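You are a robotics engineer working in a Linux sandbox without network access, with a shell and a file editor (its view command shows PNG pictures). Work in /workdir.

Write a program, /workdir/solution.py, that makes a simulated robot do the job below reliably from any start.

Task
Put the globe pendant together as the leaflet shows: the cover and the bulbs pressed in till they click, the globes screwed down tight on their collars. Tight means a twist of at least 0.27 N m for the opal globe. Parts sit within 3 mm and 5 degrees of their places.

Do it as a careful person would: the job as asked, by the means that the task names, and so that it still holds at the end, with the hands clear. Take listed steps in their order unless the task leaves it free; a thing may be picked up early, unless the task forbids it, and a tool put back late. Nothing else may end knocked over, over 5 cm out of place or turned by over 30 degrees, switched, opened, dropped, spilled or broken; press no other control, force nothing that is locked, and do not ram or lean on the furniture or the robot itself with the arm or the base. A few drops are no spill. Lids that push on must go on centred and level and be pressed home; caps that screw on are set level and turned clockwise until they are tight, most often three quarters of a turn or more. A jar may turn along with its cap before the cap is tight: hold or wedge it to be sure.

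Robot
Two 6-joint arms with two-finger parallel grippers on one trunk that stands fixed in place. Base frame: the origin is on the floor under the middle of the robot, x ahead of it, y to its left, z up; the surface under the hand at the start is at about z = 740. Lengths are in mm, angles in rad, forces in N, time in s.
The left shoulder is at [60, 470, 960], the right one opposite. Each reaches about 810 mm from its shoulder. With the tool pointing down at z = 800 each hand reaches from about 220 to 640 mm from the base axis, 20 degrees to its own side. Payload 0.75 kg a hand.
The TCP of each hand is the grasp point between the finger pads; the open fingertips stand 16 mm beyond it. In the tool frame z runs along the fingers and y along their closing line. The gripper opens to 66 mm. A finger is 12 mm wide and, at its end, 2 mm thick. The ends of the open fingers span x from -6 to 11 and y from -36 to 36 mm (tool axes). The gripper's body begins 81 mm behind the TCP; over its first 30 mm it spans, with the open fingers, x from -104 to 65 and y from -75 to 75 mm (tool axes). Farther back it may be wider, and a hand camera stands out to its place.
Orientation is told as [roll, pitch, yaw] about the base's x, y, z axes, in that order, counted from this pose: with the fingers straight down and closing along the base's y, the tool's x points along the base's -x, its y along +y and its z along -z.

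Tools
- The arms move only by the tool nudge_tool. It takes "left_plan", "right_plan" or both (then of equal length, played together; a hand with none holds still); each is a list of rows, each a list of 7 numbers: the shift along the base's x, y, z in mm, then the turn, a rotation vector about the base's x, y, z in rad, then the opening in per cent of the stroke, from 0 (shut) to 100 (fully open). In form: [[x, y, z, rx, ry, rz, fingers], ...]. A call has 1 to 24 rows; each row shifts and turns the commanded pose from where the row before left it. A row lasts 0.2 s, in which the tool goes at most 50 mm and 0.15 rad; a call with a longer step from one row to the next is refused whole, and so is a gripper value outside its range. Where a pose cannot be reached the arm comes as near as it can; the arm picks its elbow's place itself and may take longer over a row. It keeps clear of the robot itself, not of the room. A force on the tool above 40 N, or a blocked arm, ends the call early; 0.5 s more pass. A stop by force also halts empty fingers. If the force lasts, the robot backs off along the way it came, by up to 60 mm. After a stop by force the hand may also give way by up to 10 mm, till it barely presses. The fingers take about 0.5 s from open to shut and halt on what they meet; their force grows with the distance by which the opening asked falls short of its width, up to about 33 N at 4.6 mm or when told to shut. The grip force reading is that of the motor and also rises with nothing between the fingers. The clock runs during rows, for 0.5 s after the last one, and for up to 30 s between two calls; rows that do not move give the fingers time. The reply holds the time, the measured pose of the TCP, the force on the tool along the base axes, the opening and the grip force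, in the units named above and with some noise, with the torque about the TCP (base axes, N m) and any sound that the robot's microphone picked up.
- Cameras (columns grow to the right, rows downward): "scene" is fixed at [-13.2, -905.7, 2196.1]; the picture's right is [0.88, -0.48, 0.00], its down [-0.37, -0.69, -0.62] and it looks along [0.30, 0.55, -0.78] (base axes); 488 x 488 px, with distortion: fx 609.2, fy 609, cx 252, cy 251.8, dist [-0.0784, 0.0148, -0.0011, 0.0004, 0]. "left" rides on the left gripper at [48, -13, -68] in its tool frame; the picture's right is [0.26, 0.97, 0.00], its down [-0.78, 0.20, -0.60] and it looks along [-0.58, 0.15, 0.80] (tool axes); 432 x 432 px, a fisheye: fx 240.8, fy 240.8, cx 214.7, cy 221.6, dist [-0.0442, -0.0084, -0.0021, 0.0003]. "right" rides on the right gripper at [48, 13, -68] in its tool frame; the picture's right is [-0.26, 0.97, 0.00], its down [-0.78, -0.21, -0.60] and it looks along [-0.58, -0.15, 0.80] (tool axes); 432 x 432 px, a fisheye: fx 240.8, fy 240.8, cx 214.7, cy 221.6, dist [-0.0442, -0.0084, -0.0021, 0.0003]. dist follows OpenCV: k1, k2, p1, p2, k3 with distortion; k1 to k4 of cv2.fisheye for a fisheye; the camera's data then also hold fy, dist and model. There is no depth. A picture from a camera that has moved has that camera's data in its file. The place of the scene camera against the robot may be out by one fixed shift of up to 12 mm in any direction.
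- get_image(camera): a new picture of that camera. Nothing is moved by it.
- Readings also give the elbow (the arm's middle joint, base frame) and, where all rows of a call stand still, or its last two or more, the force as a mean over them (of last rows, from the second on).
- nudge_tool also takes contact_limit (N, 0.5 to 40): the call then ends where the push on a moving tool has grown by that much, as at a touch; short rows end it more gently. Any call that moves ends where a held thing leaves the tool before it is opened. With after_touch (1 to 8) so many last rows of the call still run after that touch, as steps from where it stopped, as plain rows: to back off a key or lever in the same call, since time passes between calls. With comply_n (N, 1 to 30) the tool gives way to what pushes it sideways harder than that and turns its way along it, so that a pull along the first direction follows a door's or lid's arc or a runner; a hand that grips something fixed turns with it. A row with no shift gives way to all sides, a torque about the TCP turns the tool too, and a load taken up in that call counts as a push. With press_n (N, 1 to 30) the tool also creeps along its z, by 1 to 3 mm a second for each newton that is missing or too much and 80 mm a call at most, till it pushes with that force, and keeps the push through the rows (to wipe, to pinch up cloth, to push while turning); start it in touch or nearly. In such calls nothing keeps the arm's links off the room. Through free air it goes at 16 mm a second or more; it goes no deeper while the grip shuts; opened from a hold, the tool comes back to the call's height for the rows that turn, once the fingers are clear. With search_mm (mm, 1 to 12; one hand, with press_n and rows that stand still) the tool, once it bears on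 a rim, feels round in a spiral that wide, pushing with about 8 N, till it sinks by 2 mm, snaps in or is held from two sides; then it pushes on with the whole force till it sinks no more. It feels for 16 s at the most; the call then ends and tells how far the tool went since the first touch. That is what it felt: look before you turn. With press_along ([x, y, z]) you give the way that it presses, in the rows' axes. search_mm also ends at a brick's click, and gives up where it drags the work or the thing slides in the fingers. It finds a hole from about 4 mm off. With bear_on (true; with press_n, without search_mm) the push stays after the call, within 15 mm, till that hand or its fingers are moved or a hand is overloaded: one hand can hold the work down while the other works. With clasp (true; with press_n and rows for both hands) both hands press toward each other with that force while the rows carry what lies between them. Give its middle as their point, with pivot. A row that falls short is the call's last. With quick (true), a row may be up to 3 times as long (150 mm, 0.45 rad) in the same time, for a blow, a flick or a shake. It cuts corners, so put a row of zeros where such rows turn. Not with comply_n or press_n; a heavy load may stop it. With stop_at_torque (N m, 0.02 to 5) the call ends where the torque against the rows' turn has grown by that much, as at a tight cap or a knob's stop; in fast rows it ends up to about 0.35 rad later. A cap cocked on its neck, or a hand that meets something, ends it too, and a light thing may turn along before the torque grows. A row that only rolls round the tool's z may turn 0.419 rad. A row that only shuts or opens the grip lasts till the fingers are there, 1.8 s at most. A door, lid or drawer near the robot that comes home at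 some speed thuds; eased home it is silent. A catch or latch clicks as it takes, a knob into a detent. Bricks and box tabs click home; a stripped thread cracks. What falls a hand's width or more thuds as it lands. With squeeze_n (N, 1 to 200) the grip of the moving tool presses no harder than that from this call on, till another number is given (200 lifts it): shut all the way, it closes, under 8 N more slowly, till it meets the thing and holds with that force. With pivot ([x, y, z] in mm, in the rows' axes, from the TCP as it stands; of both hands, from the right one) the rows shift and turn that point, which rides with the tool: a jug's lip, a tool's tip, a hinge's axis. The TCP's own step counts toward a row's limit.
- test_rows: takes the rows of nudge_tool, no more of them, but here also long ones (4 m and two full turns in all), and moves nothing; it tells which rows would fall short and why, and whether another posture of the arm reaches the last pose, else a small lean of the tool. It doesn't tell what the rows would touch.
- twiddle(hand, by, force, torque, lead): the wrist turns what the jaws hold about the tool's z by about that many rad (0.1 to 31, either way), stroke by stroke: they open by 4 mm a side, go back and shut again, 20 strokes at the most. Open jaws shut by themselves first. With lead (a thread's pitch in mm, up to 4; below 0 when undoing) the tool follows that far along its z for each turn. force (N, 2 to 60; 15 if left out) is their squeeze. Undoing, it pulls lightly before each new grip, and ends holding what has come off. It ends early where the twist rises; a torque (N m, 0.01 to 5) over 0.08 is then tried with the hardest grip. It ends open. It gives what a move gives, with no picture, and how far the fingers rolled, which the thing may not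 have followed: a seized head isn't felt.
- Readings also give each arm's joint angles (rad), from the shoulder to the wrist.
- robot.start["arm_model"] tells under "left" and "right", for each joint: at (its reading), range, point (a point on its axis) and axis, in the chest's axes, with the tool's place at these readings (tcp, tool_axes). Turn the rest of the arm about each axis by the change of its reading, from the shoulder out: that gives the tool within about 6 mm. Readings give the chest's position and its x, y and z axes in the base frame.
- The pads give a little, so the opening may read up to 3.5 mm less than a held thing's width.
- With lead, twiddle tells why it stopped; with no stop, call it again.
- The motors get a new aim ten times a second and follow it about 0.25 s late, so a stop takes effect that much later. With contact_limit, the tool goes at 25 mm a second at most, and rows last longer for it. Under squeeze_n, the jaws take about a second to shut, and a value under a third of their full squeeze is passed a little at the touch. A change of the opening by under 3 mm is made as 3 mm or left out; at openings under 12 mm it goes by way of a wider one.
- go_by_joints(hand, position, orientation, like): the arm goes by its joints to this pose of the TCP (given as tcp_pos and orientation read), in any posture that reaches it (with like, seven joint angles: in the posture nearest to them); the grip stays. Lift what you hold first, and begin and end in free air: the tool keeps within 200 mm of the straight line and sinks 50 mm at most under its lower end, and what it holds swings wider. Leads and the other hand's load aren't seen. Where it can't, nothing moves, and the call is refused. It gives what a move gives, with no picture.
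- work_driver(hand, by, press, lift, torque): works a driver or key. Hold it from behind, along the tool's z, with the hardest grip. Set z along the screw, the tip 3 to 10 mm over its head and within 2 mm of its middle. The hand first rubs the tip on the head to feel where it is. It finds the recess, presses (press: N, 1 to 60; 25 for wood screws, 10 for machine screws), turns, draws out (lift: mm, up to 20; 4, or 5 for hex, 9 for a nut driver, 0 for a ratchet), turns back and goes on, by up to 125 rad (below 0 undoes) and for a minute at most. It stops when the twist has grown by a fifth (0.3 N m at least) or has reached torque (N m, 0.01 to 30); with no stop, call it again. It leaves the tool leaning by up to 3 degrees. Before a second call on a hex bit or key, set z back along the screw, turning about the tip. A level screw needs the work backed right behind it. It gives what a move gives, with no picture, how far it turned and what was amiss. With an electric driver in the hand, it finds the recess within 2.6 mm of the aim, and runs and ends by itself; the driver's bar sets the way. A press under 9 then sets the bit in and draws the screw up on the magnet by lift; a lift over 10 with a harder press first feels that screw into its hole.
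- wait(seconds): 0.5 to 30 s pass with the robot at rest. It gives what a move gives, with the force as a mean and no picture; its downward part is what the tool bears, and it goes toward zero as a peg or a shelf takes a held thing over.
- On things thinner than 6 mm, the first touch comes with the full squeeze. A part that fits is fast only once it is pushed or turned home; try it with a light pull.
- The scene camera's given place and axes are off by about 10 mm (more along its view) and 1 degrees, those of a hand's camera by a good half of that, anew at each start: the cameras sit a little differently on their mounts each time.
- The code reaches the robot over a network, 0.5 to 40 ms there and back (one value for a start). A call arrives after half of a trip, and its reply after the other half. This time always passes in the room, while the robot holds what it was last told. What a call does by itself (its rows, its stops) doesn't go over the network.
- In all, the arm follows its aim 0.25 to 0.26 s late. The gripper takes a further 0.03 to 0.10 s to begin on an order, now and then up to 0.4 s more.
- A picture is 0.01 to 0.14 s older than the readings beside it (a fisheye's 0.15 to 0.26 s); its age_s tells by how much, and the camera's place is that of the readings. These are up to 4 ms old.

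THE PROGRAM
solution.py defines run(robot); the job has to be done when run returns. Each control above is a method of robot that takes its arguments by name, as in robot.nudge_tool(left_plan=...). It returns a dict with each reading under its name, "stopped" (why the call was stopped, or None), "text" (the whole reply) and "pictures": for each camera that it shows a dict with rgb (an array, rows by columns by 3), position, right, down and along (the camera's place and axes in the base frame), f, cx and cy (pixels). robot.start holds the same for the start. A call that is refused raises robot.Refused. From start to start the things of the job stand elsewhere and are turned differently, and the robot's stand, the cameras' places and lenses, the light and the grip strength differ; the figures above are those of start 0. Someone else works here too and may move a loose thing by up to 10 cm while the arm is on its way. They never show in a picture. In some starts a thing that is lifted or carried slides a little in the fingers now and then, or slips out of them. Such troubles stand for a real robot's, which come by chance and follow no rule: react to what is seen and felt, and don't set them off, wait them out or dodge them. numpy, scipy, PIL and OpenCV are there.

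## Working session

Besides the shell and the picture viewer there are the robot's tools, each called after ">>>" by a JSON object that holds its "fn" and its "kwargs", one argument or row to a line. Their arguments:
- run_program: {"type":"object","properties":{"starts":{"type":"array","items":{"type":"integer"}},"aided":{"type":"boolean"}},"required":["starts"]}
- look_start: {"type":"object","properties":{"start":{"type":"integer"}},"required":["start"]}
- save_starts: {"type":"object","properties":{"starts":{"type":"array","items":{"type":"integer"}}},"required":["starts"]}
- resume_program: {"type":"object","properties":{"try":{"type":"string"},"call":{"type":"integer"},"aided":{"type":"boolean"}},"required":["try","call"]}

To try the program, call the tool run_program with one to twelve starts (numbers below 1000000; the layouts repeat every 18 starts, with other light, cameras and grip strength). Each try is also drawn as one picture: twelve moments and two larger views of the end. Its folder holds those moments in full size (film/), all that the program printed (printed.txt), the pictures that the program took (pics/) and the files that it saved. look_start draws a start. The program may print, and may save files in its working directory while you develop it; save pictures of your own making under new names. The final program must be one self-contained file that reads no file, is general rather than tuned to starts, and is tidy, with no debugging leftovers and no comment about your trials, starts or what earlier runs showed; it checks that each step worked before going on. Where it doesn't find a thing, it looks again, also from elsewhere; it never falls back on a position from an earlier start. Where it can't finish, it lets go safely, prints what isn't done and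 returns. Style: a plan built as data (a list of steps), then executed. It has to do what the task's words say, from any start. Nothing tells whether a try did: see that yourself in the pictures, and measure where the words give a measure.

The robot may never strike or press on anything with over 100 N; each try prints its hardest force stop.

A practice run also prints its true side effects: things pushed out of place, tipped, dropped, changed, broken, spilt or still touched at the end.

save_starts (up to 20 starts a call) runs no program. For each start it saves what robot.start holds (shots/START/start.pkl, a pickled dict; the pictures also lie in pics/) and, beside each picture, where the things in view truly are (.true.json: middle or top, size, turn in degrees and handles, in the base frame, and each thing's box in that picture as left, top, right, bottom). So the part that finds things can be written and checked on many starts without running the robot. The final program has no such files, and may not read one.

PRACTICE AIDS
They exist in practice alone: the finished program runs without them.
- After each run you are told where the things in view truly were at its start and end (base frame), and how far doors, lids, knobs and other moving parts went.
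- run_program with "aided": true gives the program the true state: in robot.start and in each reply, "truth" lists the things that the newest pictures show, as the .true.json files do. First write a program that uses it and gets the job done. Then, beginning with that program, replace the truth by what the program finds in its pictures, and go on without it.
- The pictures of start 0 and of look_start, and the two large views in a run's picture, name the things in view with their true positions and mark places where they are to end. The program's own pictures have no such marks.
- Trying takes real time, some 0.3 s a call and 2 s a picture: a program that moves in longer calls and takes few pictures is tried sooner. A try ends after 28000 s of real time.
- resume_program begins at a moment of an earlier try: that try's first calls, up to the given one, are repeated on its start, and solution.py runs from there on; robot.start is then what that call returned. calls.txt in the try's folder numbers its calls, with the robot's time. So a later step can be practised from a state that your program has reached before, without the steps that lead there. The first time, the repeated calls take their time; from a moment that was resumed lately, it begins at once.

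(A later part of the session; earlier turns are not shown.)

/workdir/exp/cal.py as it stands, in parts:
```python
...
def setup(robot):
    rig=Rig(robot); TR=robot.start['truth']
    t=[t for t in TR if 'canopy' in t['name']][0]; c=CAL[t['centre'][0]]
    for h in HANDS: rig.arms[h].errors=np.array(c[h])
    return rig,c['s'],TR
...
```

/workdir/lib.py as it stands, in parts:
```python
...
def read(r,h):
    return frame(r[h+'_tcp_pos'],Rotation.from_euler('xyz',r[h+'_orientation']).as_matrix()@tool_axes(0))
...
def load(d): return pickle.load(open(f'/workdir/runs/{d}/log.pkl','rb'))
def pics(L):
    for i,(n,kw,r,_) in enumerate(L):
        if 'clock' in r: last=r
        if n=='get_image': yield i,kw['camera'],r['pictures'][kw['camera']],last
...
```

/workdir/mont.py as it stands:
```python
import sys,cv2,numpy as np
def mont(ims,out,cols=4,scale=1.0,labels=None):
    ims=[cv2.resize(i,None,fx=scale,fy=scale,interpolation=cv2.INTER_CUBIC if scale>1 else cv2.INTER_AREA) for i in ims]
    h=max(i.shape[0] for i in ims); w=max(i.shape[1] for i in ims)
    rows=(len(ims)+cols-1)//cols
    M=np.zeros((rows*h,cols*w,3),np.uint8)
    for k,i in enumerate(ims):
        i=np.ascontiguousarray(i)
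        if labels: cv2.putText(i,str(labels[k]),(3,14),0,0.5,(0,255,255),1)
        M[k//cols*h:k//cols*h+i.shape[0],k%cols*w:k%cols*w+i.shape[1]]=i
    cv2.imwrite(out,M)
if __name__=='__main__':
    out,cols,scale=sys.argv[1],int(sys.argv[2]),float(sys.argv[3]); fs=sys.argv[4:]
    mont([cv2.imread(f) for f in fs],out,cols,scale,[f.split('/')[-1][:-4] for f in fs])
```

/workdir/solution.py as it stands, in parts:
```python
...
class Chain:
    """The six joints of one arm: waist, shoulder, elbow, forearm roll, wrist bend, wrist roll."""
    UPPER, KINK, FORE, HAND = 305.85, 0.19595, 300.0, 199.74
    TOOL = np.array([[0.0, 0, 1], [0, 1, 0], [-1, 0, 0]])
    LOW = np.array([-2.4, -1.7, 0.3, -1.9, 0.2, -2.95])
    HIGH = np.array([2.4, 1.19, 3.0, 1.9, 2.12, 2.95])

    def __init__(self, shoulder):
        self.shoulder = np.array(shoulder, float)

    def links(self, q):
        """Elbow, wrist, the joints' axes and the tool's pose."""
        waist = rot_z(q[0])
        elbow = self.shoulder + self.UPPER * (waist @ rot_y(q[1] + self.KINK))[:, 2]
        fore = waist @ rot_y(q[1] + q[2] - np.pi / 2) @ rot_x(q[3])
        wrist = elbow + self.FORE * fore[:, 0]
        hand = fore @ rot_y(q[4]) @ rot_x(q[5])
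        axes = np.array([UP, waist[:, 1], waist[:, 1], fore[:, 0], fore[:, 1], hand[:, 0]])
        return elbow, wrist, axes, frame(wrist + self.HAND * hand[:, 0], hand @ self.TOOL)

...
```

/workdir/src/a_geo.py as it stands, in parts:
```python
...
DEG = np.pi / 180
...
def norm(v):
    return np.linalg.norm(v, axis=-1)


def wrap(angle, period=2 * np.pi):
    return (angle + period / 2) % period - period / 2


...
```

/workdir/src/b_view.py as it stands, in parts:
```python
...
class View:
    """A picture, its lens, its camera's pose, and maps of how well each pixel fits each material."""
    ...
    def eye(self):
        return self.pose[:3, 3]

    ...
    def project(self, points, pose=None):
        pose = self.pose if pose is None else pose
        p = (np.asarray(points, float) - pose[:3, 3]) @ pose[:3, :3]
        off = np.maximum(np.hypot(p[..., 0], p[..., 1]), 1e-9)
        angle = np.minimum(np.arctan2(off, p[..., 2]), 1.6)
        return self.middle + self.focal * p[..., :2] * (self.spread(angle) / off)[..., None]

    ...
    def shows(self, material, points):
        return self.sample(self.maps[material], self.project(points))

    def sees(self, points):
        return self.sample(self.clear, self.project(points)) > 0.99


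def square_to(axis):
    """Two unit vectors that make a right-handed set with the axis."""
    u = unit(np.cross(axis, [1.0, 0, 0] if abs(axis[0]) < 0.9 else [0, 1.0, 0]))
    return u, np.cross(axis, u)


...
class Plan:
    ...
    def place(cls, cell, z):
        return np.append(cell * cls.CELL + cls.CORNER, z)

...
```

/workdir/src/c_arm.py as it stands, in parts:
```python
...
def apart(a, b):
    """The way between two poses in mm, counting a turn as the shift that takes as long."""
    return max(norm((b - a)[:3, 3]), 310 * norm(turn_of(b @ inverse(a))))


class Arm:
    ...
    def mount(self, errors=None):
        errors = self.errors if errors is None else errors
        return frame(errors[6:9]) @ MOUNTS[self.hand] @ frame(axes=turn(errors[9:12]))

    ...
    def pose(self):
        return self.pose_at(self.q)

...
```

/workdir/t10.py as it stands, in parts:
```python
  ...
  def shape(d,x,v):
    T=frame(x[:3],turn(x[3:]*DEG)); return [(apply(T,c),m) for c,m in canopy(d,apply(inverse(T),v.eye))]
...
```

View /workdir/v/a.png

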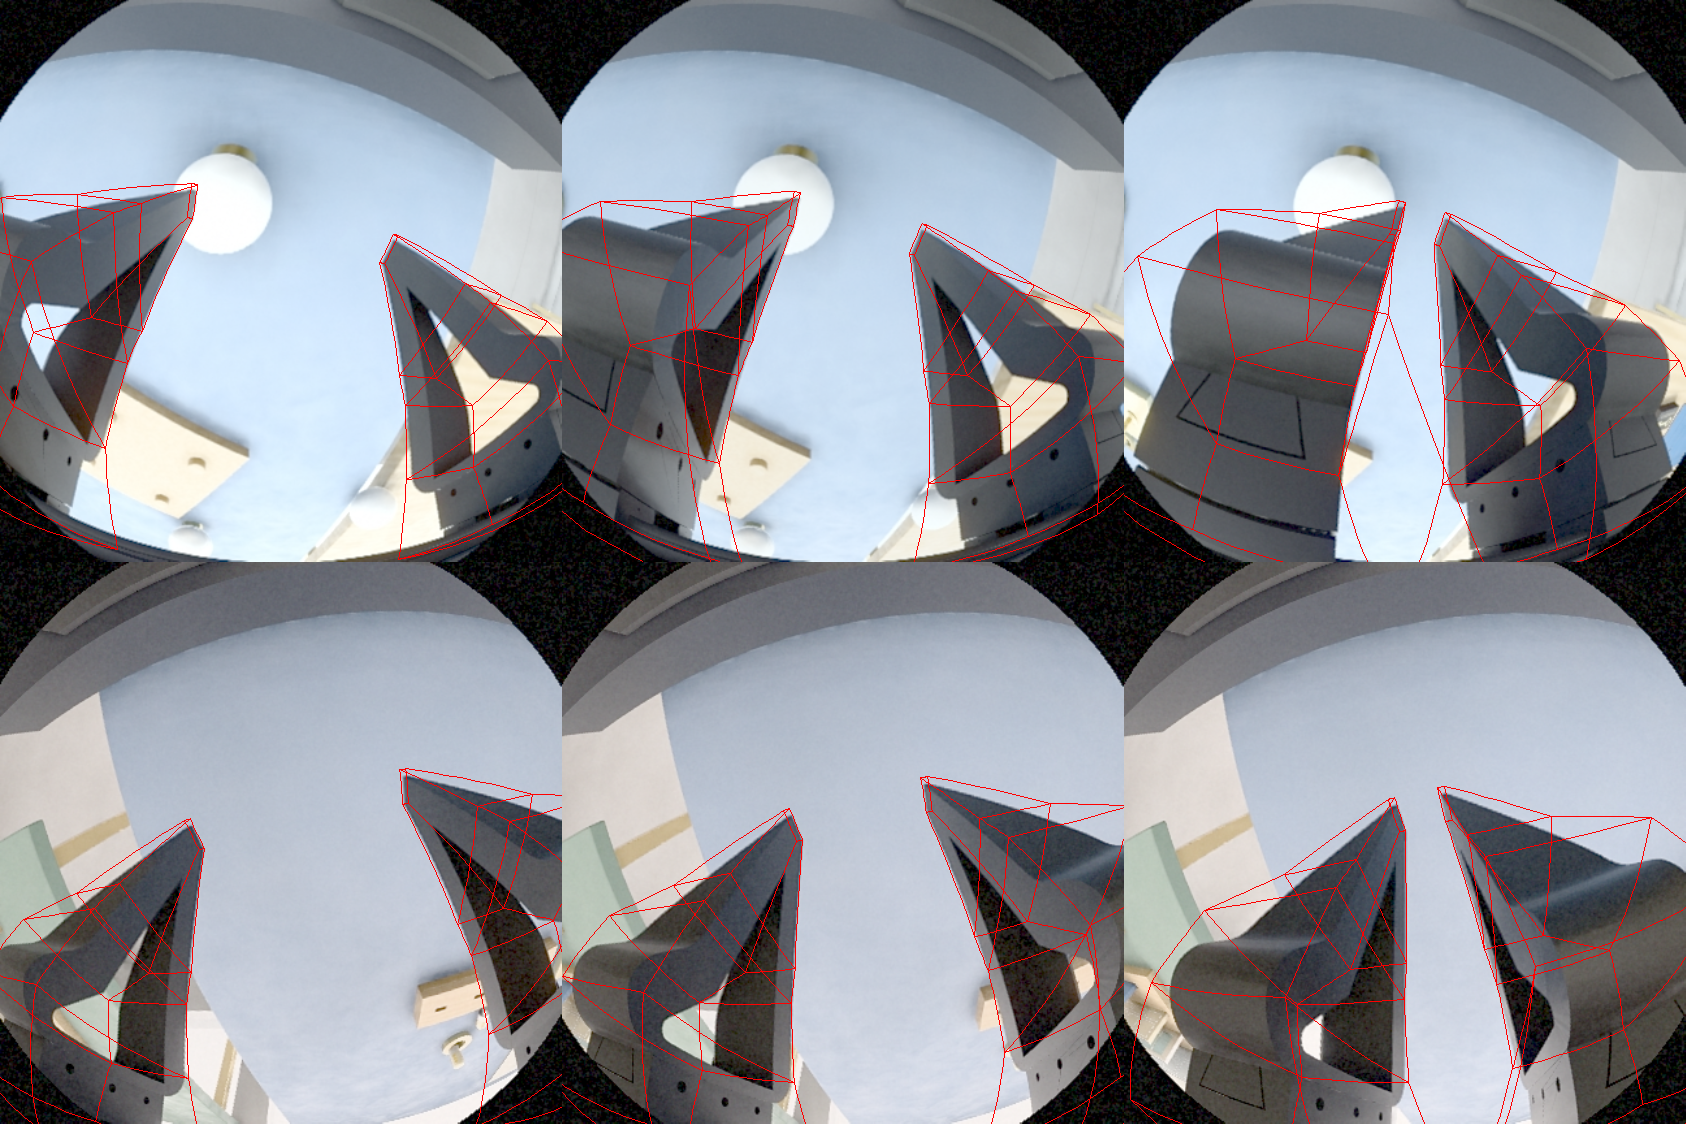

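```bash
cd /workdir; cat > t.py <<'E'
from lib import *
exec(open('exp/cal.py').read())
ims=[];lab=[]
for run in ('005_start4','005_start1','006_start1','005_start0','004_start6'):
    L=load(run)
    class Rb: start=L[0][2]
    rig,_,TR=setup(Rb)
    for i,h,p,last in pics(L):
        if h=='scene': continue
        a=rig.arms[h]; a.read(last); v=View(p,a.pose@a.mount())
        for t in L[i][2]['truth']:
            if t['name']=='capsule bulb' and norm(t['centre']-v.eye)<(140 if t['tilt']<45 else 240) and v.sees([t['centre']])[0] and v.shows('thing',[t['centre']])[0]>.5:
                c=v.project(t['centre']); d=norm(t['centre']-v.eye); r=int(240*28/d)
                ims.append(cv2.resize(cv2.getRectSubPix(np.ascontiguousarray(p['rgb'][...,::-1]),(2*r,2*r),tuple(c)),(280,280),interpolation=cv2.INTER_CUBIC))
                e=v.eye-t['centre']; lab.append('%d az%d el%d'%(d,wrap(np.arctan2(e[1],e[0])-t['yaw']*DEG,np.pi)/DEG,np.arcsin(e[2]/d)/DEG))
print(len(ims)); k=[0,1,2,5,6,7,8,9,10,11,12,13,14,15,16,17,19,20,21,22,23,24,25,26]; k=[i for i in k if i<len(ims)]
mont([ims[i] for i in k],'v/a.png',6,1,[lab[i] for i in k])
S=set()
for s in range(18):
    for f in glob.glob(f'shots/{s}/**/*.true.json',recursive=True):
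        j=json.load(open(f)); j=j if isinstance(j,list) else j.get('things',j)
        for t in j: S.add((t['name'],tuple(t['size'])))
print(sorted(S))
E
python3 t.py
```

```text
22
[('brass collar', (42.0, 40.0, 9.0)), ('bulb holder', (180.0, 50.0, 20.0)), ('capsule bulb', (15.0, 15.0, 42.0)), ('globe holder', (170.0, 170.0, 24.0)), ('key case', (70.0, 45.0, 18.0)), ('opal globe', (60.0, 60.0, 64.0)), ('pendant canopy', (380.0, 100.0, 127.0)), ('terminal cover', (46.0, 36.0, 20.0))]
```

View /workdir/v/a.png

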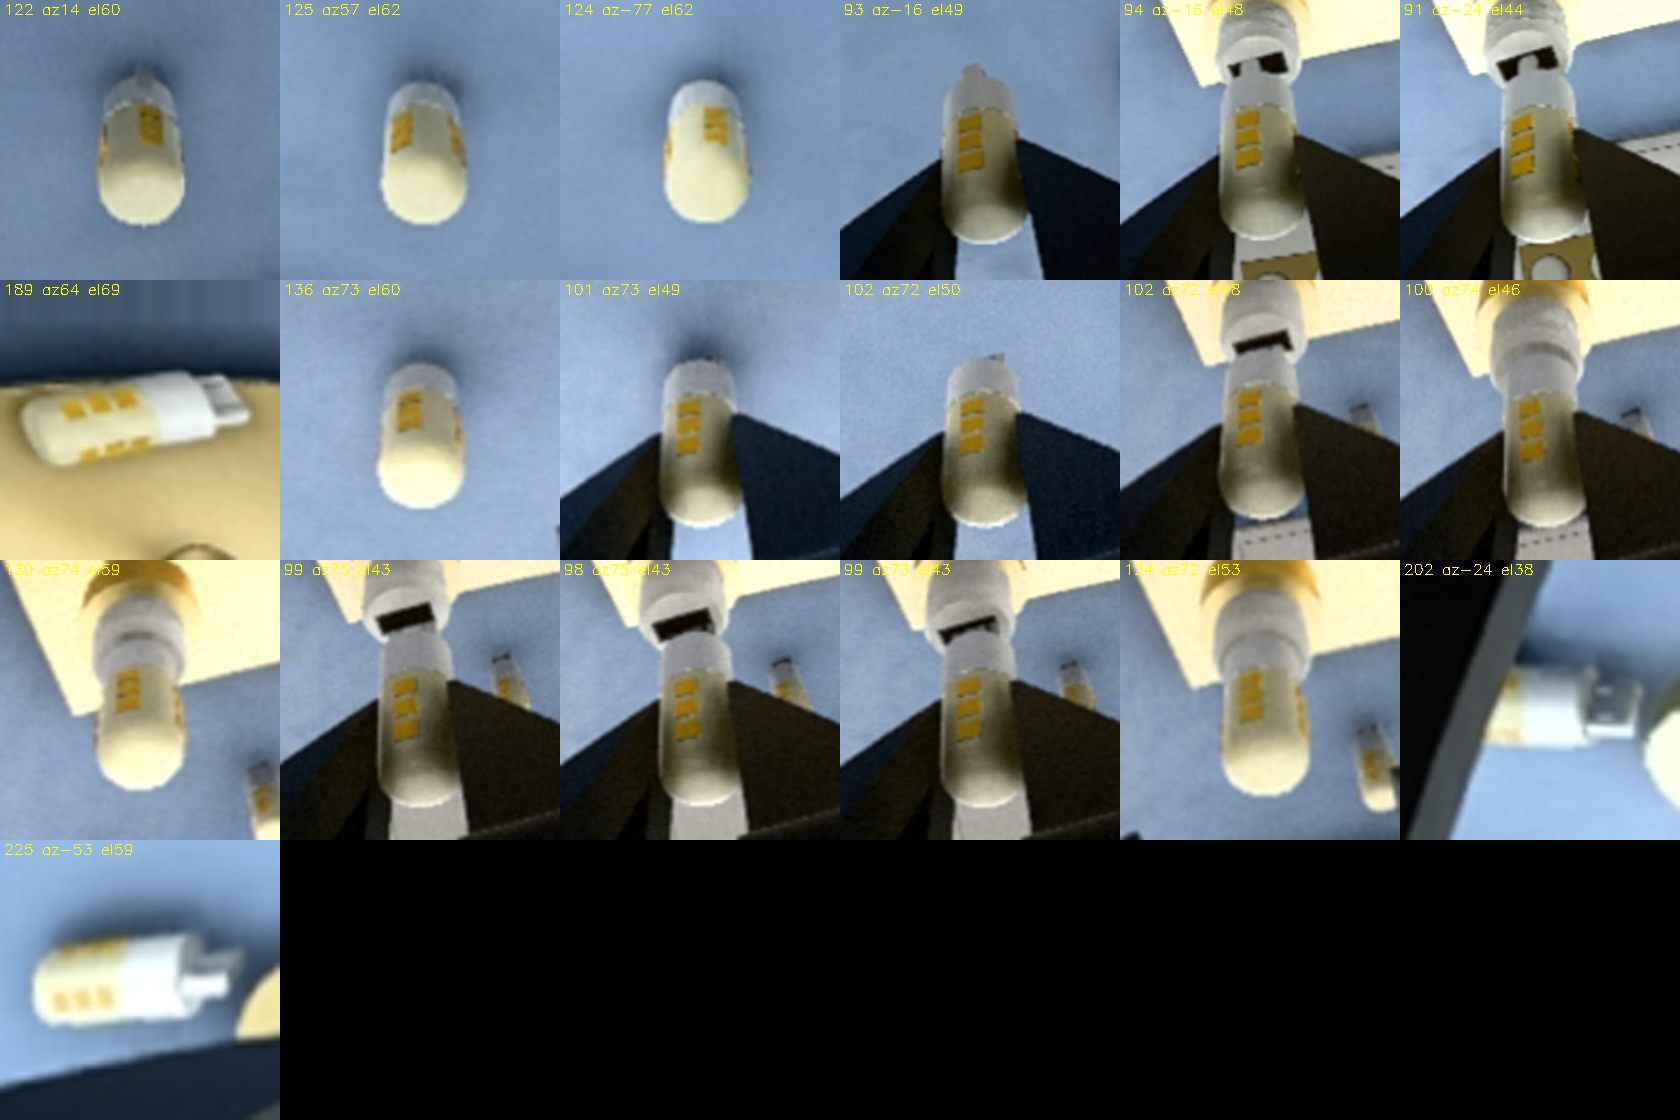

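```bash
cd /workdir; cp -r src src_old
cat > src/a_geo.py <<'E'
"""Puts the globe pendant together: the cover, then four collars, four bulbs and four globes.

The hand cameras first survey the table and calibrate both arms. Each step of PLAN then fetches a part, by way of
a free place on the table if it has to be stood up or passed to the other hand, fits it and checks the result.
Lengths are in mm and angles in rad; a pose is a 4 x 4 matrix.
"""
from collections import namedtuple
from dataclasses import dataclass
from itertools import product

import cv2
import numpy as np
from scipy.optimize import least_squares, lsq_linear
from scipy.spatial.transform import Rotation

HANDS = ("left", "right")
SIDE = {"left": 1.0, "right": -1.0}
UP = np.array([0.0, 0.0, 1.0])
DEG = np.pi / 180


class Setback(Exception):
    """Something did not work; the table is looked at anew before the step is tried again."""


# ---------------------------------------------------------------------------------------------------- geometry

def norm(v):
    return np.linalg.norm(v, axis=-1)


def unit(v):
    return np.asarray(v, float) / np.maximum(norm(v), 1e-12)[..., None]


def wrap(angle, period=2 * np.pi):
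    return (angle + period / 2) % period - period / 2


def ramp(x, low, high):
    return np.clip((x - low) / (high - low), 0, 1)


def bearing(v):
    return np.arctan2(v[1], v[0])


def turn(vector):
    return cv2.Rodrigues(np.array(vector, float))[0]


def turn_of(matrix):
    return Rotation.from_matrix(matrix[:3, :3]).as_rotvec()


def rot(axis, angle):
    """Turns about the x (0), y (1) or z (2) axis, for one angle or an array of them."""
    m = np.zeros(np.shape(angle) + (3, 3))
    i, j = (axis + 1) % 3, (axis + 2) % 3
    m[..., axis, axis] = 1
    m[..., i, i] = m[..., j, j] = np.cos(angle)
    m[..., j, i], m[..., i, j] = np.sin(angle), -np.sin(angle)
    return m


def frame(position=(0, 0, 0), axes=np.eye(3)):
    pose = np.zeros(np.broadcast_shapes(np.shape(position)[:-1], np.shape(axes)[:-2]) + (4, 4))
    pose[..., :3, :3], pose[..., :3, 3], pose[..., 3, 3] = axes, position, 1
    return pose


def inverse(pose):
    return np.linalg.inv(pose)


def apply(pose, points):
    points = np.asarray(points, float)
    moved = np.atleast_2d(points) @ np.swapaxes(pose[..., :3, :3], -1, -2) + pose[..., None, :3, 3]
    return moved if points.ndim > 1 else moved[..., 0, :]


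def shifted(pose, by):
    return frame(pose[..., :3, 3] + by, pose[..., :3, :3])


def varied(pose, change):
    """A pose shifted by the first three numbers and turned about its own origin by the last three."""
    return frame(pose[:3, 3] + change[:3], turn(change[3:6]) @ pose[:3, :3])


def pinned(place, axes, point):
    """The pose with these axes whose own point lies at the place."""
    return frame(place - axes @ np.asarray(point, float), axes)


def between(a, b, share):
    return varied(a, share * np.r_[(b - a)[:3, 3], turn_of(b @ inverse(a))])


def apart(a, b):
    """The way between two poses in mm, counting a turn as the shift that takes as long."""
    return max(norm((b - a)[:3, 3]), 310 * norm(turn_of(b @ inverse(a))))


def tilt(pose):
    return np.arccos(np.clip(pose[2, 2], -1, 1))


def square_to(axis):
    """Two unit vectors that make a right-handed set with the axis."""
    u = unit(np.cross(axis, [1.0, 0, 0] if abs(axis[0]) < 0.9 else [0, 1.0, 0]))
    return u, np.cross(axis, u)


def axes_along(axis):
    return np.column_stack([*square_to(axis), axis])


def tool_axes(heading, lean=0.0):
    """Fingers down and closing level, leaning out toward the heading, with the camera behind them."""
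    return rot(2, heading) @ rot(1, np.pi - lean)


class Chain:
    """The six joints of one arm: waist, shoulder, elbow, forearm roll, wrist bend, wrist roll."""
    UPPER, KINK, FORE, HAND = 305.85, 0.19595, 300.0, 199.74
    TOOL = np.array([[0.0, 0, 1], [0, 1, 0], [-1, 0, 0]])
    LOW = np.array([-2.4, -1.7, 0.38, -2.3, 0.2, -2.85])
    HIGH = np.array([2.4, 1.19, 3.0, 2.3, 1.95, 2.85])

    def __init__(self, shoulder):
        self.shoulder = np.array(shoulder, float)

    def links(self, q):
        """Elbow, wrist, the joints' axes and the tool's pose."""
        q = np.moveaxis(q, -1, 0)
        waist = rot(2, q[0])
        elbow = self.shoulder + self.UPPER * (waist @ rot(1, q[1] + self.KINK))[..., 2]
        fore = waist @ rot(1, q[1] + q[2] - np.pi / 2) @ rot(0, q[3])
        wrist = elbow + self.FORE * fore[..., 0]
        hand = fore @ rot(1, q[4]) @ rot(0, q[5])
        axes = np.stack([waist[..., 2], waist[..., 1], waist[..., 1], fore[..., 0], fore[..., 1], hand[..., 0]], -2)
        return elbow, wrist, axes, frame(wrist + self.HAND * hand[..., 0], hand @ self.TOOL)

    def pose(self, q):
        return self.links(q)[3]

    def joints(self, pose):
        """The elbow-up joint angles for poses of the tool; not numbers beyond the arm's length."""
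        d = pose[..., :3, 3] - self.HAND * pose[..., :3, 2] - self.shoulder
        a, b, span = self.UPPER, self.FORE, norm(d)
        span = np.where((span > 100) & (span < a + b), span, np.nan)
        slope = np.arctan2(norm(d[..., :2]), d[..., 2])
        upper = slope - np.arccos((a * a + span * span - b * b) / (2 * a * span))
        fore = slope + np.arccos((b * b + span * span - a * a) / (2 * b * span))
        waist = np.arctan2(d[..., 1], d[..., 0])
        m = rot(1, np.pi / 2 - fore) @ rot(2, -waist) @ pose[..., :3, :3] @ self.TOOL.T
        return np.stack([waist, upper - self.KINK, fore - upper + self.KINK, np.arctan2(m[..., 1, 0], -m[..., 2, 0]),
                         np.arccos(np.clip(m[..., 0, 0], -1, 1)), np.arctan2(m[..., 0, 1], m[..., 0, 2])], -1)

    def within(self, q):
        return np.all((q > self.LOW) & (q < self.HIGH), -1)
E
cat > t.py <<'E'
exec(open('src/a_geo.py').read())
c=Chain([60,470,960])
for z in (752,780,900,945):
  print(z,end=': ')
  for lean in (0,10,20,30,40,50,60,70):
    r=np.arange(200,820,2.); P=np.c_[60+r,0*r+470,0*r+z]; q=c.joints(pinned(P,tool_axes(0,lean*DEG),[3,0,10])); ok=c.within(q)
    k=np.flatnonzero(ok)
    print(lean,(int(r[k[0]]),int(r[k[-1]]),q[k[-1],1:3].round(2).tolist()) if len(k) else None,end='; ')
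  print()
E
python3 t.py
```

```text
752: 0 (200, 592, [1.18, 0.58]); 10 (272, 628, [1.18, 0.58]); 20 (408, 662, [1.19, 0.61]); 30 (534, 690, [1.18, 0.68]); 40 (640, 714, [1.18, 0.74]); 50 (720, 730, [1.18, 0.83]); 60 None; 70 None; 
780: 0 (200, 596, [1.18, 0.48]); 10 (200, 632, [1.18, 0.49]); 20 (362, 666, [1.18, 0.53]); 30 (506, 698, [1.19, 0.56]); 40 (622, 722, [1.18, 0.66]); 50 (712, 742, [1.19, 0.72]); 60 None; 70 None; 
900: 0 (200, 580, [1.01, 0.42]); 10 (200, 618, [1.03, 0.4]); 20 (200, 656, [1.05, 0.39]); 30 (200, 692, [1.06, 0.41]); 40 (200, 726, [1.1, 0.41]); 50 (636, 756, [1.14, 0.42]); 60 (736, 780, [1.18, 0.43]); 70 None; 
945: 0 (200, 566, [0.93, 0.44]); 10 (200, 604, [0.94, 0.42]); 20 (200, 642, [0.95, 0.43]); 30 (200, 680, [0.98, 0.43]); 40 (200, 716, [1.01, 0.43]); 50 (200, 748, [1.06, 0.43]); 60 (706, 776, [1.12, 0.39]); 70 (782, 796, [1.18, 0.39]); 
```

```bash
cd /workdir && ls -la . src exp runs | head -120 && cat src/a_geo.py
```

```text
.:
total 728
drwxr-xr-x 10 agent agent   4096 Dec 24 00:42 .
drwxr-xr-x 22 root  root    4096 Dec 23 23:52 ..
-rw-r--r--  1 agent agent    544 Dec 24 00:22 build.py
-rw-r--r--  1 agent agent  24379 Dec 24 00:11 cal.pkl
drwxr-xr-x  2 agent agent   4096 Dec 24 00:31 exp
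-rw-r--r--  1 agent agent   1475 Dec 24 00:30 fr.py
-rw-r--r--  1 agent agent   1708 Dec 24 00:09 lib.py
-rw-r--r--  1 agent agent    774 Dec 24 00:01 mont.py
-rw-r--r--  1 agent agent   1141 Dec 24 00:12 mounts.pkl
-rw-r--r--  1 agent agent 567130 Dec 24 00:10 obs.pkl
drwxr-xr-x  2 agent agent   4096 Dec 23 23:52 pics
drwxr-xr-x 25 agent agent   4096 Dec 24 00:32 runs
drwxr-xr-x 20 agent agent   4096 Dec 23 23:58 shots
-rw-r--r--  1 agent agent  29141 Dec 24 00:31 solution.py
drwxr-xr-x  2 agent agent   4096 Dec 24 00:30 src
drwxr-xr-x  2 agent agent   4096 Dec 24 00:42 src_old
drwxr-xr-x  3 agent agent   4096 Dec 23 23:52 start0
-rw-r--r--  1 agent agent    411 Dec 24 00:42 t.py
-rw-r--r--  1 agent agent    855 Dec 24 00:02 t1.py
-rw-r--r--  1 agent agent   2472 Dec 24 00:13 t10.py
-rw-r--r--  1 agent agent   1214 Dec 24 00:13 t11.py
-rw-r--r--  1 agent agent   2232 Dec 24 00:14 t12.py
-rw-r--r--  1 agent agent    670 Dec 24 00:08 t2.py
-rw-r--r--  1 agent agent   2358 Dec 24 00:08 t3.py
-rw-r--r--  1 agent agent   1145 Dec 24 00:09 t4.py
-rw-r--r--  1 agent agent   1082 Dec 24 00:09 t5.py
-rw-r--r--  1 agent agent   1879 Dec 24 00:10 t6.py
-rw-r--r--  1 agent agent   2620 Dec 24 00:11 t7.py
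-rw-r--r--  1 agent agent   2141 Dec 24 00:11 t8.py
-rw-r--r--  1 agent agent   2664 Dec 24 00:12 t9.py
drwxr-xr-x  2 agent agent   4096 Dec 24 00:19 v

exp:
total 32
drwxr-xr-x  2 agent agent 4096 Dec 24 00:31 .
drwxr-xr-x 10 agent agent 4096 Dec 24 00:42 ..
-rw-r--r--  1 agent agent 3193 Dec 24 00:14 cal.py
-rw-r--r--  1 agent agent 2494 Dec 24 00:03 e1.py
-rw-r--r--  1 agent agent 3964 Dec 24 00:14 e2.py
-rw-r--r--  1 agent agent 7690 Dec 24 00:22 e3.py
-rw-r--r--  1 agent agent 1612 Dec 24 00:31 e4.py

runs:
total 100
drwxr-xr-x 25 agent agent 4096 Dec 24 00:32 .
drwxr-xr-x 10 agent agent 4096 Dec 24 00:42 ..
drwxr-xr-x  3 agent agent 4096 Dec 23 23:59 002_start4
drwxr-xr-x  4 agent agent 4096 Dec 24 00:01 003_start4
drwxr-xr-x  4 agent agent 4096 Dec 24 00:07 004_start0
drwxr-xr-x  4 agent agent 4096 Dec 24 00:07 004_start1
drwxr-xr-x  4 agent agent 4096 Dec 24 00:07 004_start13
drwxr-xr-x  4 agent agent 4096 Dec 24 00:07 004_start4
drwxr-xr-x  4 agent agent 4096 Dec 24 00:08 004_start6
drwxr-xr-x  4 agent agent 4096 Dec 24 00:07 004_start8
drwxr-xr-x  4 agent agent 4096 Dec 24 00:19 005_start0
drwxr-xr-x  4 agent agent 4096 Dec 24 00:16 005_start1
drwxr-xr-x  4 agent agent 4096 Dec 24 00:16 005_start13
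drwxr-xr-x  4 agent agent 4096 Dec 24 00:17 005_start4
drwxr-xr-x  4 agent agent 4096 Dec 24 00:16 005_start8
drwxr-xr-x  4 agent agent 4096 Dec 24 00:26 006_start0
drwxr-xr-x  4 agent agent 4096 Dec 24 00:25 006_start1
drwxr-xr-x  4 agent agent 4096 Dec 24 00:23 006_start13
drwxr-xr-x  4 agent agent 4096 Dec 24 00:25 006_start4
drwxr-xr-x  4 agent agent 4096 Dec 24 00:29 006_start6
drwxr-xr-x  4 agent agent 4096 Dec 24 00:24 006_start8
drwxr-xr-x  4 agent agent 4096 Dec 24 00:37 007_start0
drwxr-xr-x  4 agent agent 4096 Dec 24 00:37 007_start1
drwxr-xr-x  4 agent agent 4096 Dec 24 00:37 007_start13
drwxr-xr-x  4 agent agent 4096 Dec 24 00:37 007_start4

src:
total 40
drwxr-xr-x  2 agent agent  4096 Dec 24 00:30 .
drwxr-xr-x 10 agent agent  4096 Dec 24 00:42 ..
-rw-r--r--  1 agent agent  5735 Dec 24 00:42 a_geo.py
-rw-r--r--  1 agent agent 11138 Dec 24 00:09 b_view.py
-rw-r--r--  1 agent agent  8144 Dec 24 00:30 c_arm.py
-rw-r--r--  1 agent agent  1318 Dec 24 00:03 z_dev.py
"""Puts the globe pendant together: the cover, then four collars, four bulbs and four globes.

The hand cameras first survey the table and calibrate both arms. Each step of PLAN then fetches a part, by way of
a free place on the table if it has to be stood up or passed to the other hand, fits it and checks the result.
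Lengths are in mm and angles in rad; a pose is a 4 x 4 matrix.
"""
from collections import namedtuple
from dataclasses import dataclass
from itertools import product

import cv2
import numpy as np
from scipy.optimize import least_squares, lsq_linear
from scipy.spatial.transform import Rotation

HANDS = ("left", "right")
SIDE = {"left": 1.0, "right": -1.0}
UP = np.array([0.0, 0.0, 1.0])
DEG = np.pi / 180


class Setback(Exception):
    """Something did not work; the table is looked at anew before the step is tried again."""


# ---------------------------------------------------------------------------------------------------- geometry

def norm(v):
    return np.linalg.norm(v, axis=-1)


def unit(v):
    return np.asarray(v, float) / np.maximum(norm(v), 1e-12)[..., None]


def wrap(angle, period=2 * np.pi):
    return (angle + period / 2) % period - period / 2


def ramp(x, low, high):
    return np.clip((x - low) / (high - low), 0, 1)


def bearing(v):
    return np.arctan2(v[1], v[0])


def turn(vector):
    return cv2.Rodrigues(np.array(vector, float))[0]


def turn_of(matrix):
    return Rotation.from_matrix(matrix[:3, :3]).as_rotvec()


def rot(axis, angle):
    """Turns about the x (0), y (1) or z (2) axis, for one angle or an array of them."""
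    m = np.zeros(np.shape(angle) + (3, 3))
    i, j = (axis + 1) % 3, (axis + 2) % 3
    m[..., axis, axis] = 1
    m[..., i, i] = m[..., j, j] = np.cos(angle)
    m[..., j, i], m[..., i, j] = np.sin(angle), -np.sin(angle)
    return m


def frame(position=(0, 0, 0), axes=np.eye(3)):
    pose = np.zeros(np.broadcast_shapes(np.shape(position)[:-1], np.shape(axes)[:-2]) + (4, 4))
    pose[..., :3, :3], pose[..., :3, 3], pose[..., 3, 3] = axes, position, 1
    return pose


def inverse(pose):
    return np.linalg.inv(pose)


def apply(pose, points):
    points = np.asarray(points, float)
    moved = np.atleast_2d(points) @ np.swapaxes(pose[..., :3, :3], -1, -2) + pose[..., None, :3, 3]
    return moved if points.ndim > 1 else moved[..., 0, :]


def shifted(pose, by):
    return frame(pose[..., :3, 3] + by, pose[..., :3, :3])


def varied(pose, change):
    """A pose shifted by the first three numbers and turned about its own origin by the last three."""
    return frame(pose[:3, 3] + change[:3], turn(change[3:6]) @ pose[:3, :3])


def pinned(place, axes, point):
    """The pose with these axes whose own point lies at the place."""
    return frame(place - axes @ np.asarray(point, float), axes)


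def between(a, b, share):
    return varied(a, share * np.r_[(b - a)[:3, 3], turn_of(b @ inverse(a))])


def apart(a, b):
    """The way between two poses in mm, counting a turn as the shift that takes as long."""
    return max(norm((b - a)[:3, 3]), 310 * norm(turn_of(b @ inverse(a))))


def tilt(pose):
    return np.arccos(np.clip(pose[2, 2], -1, 1))


def square_to(axis):
    """Two unit vectors that make a right-handed set with the axis."""
    u = unit(np.cross(axis, [1.0, 0, 0] if abs(axis[0]) < 0.9 else [0, 1.0, 0]))
    return u, np.cross(axis, u)


def axes_along(axis):
    return np.column_stack([*square_to(axis), axis])


def tool_axes(heading, lean=0.0):
    """Fingers down and closing level, leaning out toward the heading, with the camera behind them."""
    return rot(2, heading) @ rot(1, np.pi - lean)


class Chain:
    """The six joints of one arm: waist, shoulder, elbow, forearm roll, wrist bend, wrist roll."""
    UPPER, KINK, FORE, HAND = 305.85, 0.19595, 300.0, 199.74
    TOOL = np.array([[0.0, 0, 1], [0, 1, 0], [-1, 0, 0]])
    LOW = np.array([-2.4, -1.7, 0.38, -2.3, 0.2, -2.85])
    HIGH = np.array([2.4, 1.19, 3.0, 2.3, 1.95, 2.85])

    def __init__(self, shoulder):
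        self.shoulder = np.array(shoulder, float)

    def links(self, q):
        """Elbow, wrist, the joints' axes and the tool's pose."""
        q = np.moveaxis(q, -1, 0)
        waist = rot(2, q[0])
        elbow = self.shoulder + self.UPPER * (waist @ rot(1, q[1] + self.KINK))[..., 2]
        fore = waist @ rot(1, q[1] + q[2] - np.pi / 2) @ rot(0, q[3])
        wrist = elbow + self.FORE * fore[..., 0]
        hand = fore @ rot(1, q[4]) @ rot(0, q[5])
        axes = np.stack([waist[..., 2], waist[..., 1], waist[..., 1], fore[..., 0], fore[..., 1], hand[..., 0]], -2)
        return elbow, wrist, axes, frame(wrist + self.HAND * hand[..., 0], hand @ self.TOOL)

    def pose(self, q):
        return self.links(q)[3]

    def joints(self, pose):
        """The elbow-up joint angles for poses of the tool; not numbers beyond the arm's length."""
        d = pose[..., :3, 3] - self.HAND * pose[..., :3, 2] - self.shoulder
        a, b, span = self.UPPER, self.FORE, norm(d)
        span = np.where((span > 100) & (span < a + b), span, np.nan)
        slope = np.arctan2(norm(d[..., :2]), d[..., 2])
        upper = slope - np.arccos((a * a + span * span - b * b) / (2 * a * span))
        fore = slope + np.arccos((b * b + span * span - a * a) / (2 * b * span))
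        waist = np.arctan2(d[..., 1], d[..., 0])
        m = rot(1, np.pi / 2 - fore) @ rot(2, -waist) @ pose[..., :3, :3] @ self.TOOL.T
        return np.stack([waist, upper - self.KINK, fore - upper + self.KINK, np.arctan2(m[..., 1, 0], -m[..., 2, 0]),
                         np.arccos(np.clip(m[..., 0, 0], -1, 1)), np.arctan2(m[..., 0, 1], m[..., 0, 2])], -1)

    def within(self, q):
        return np.all((q > self.LOW) & (q < self.HIGH), -1)
```

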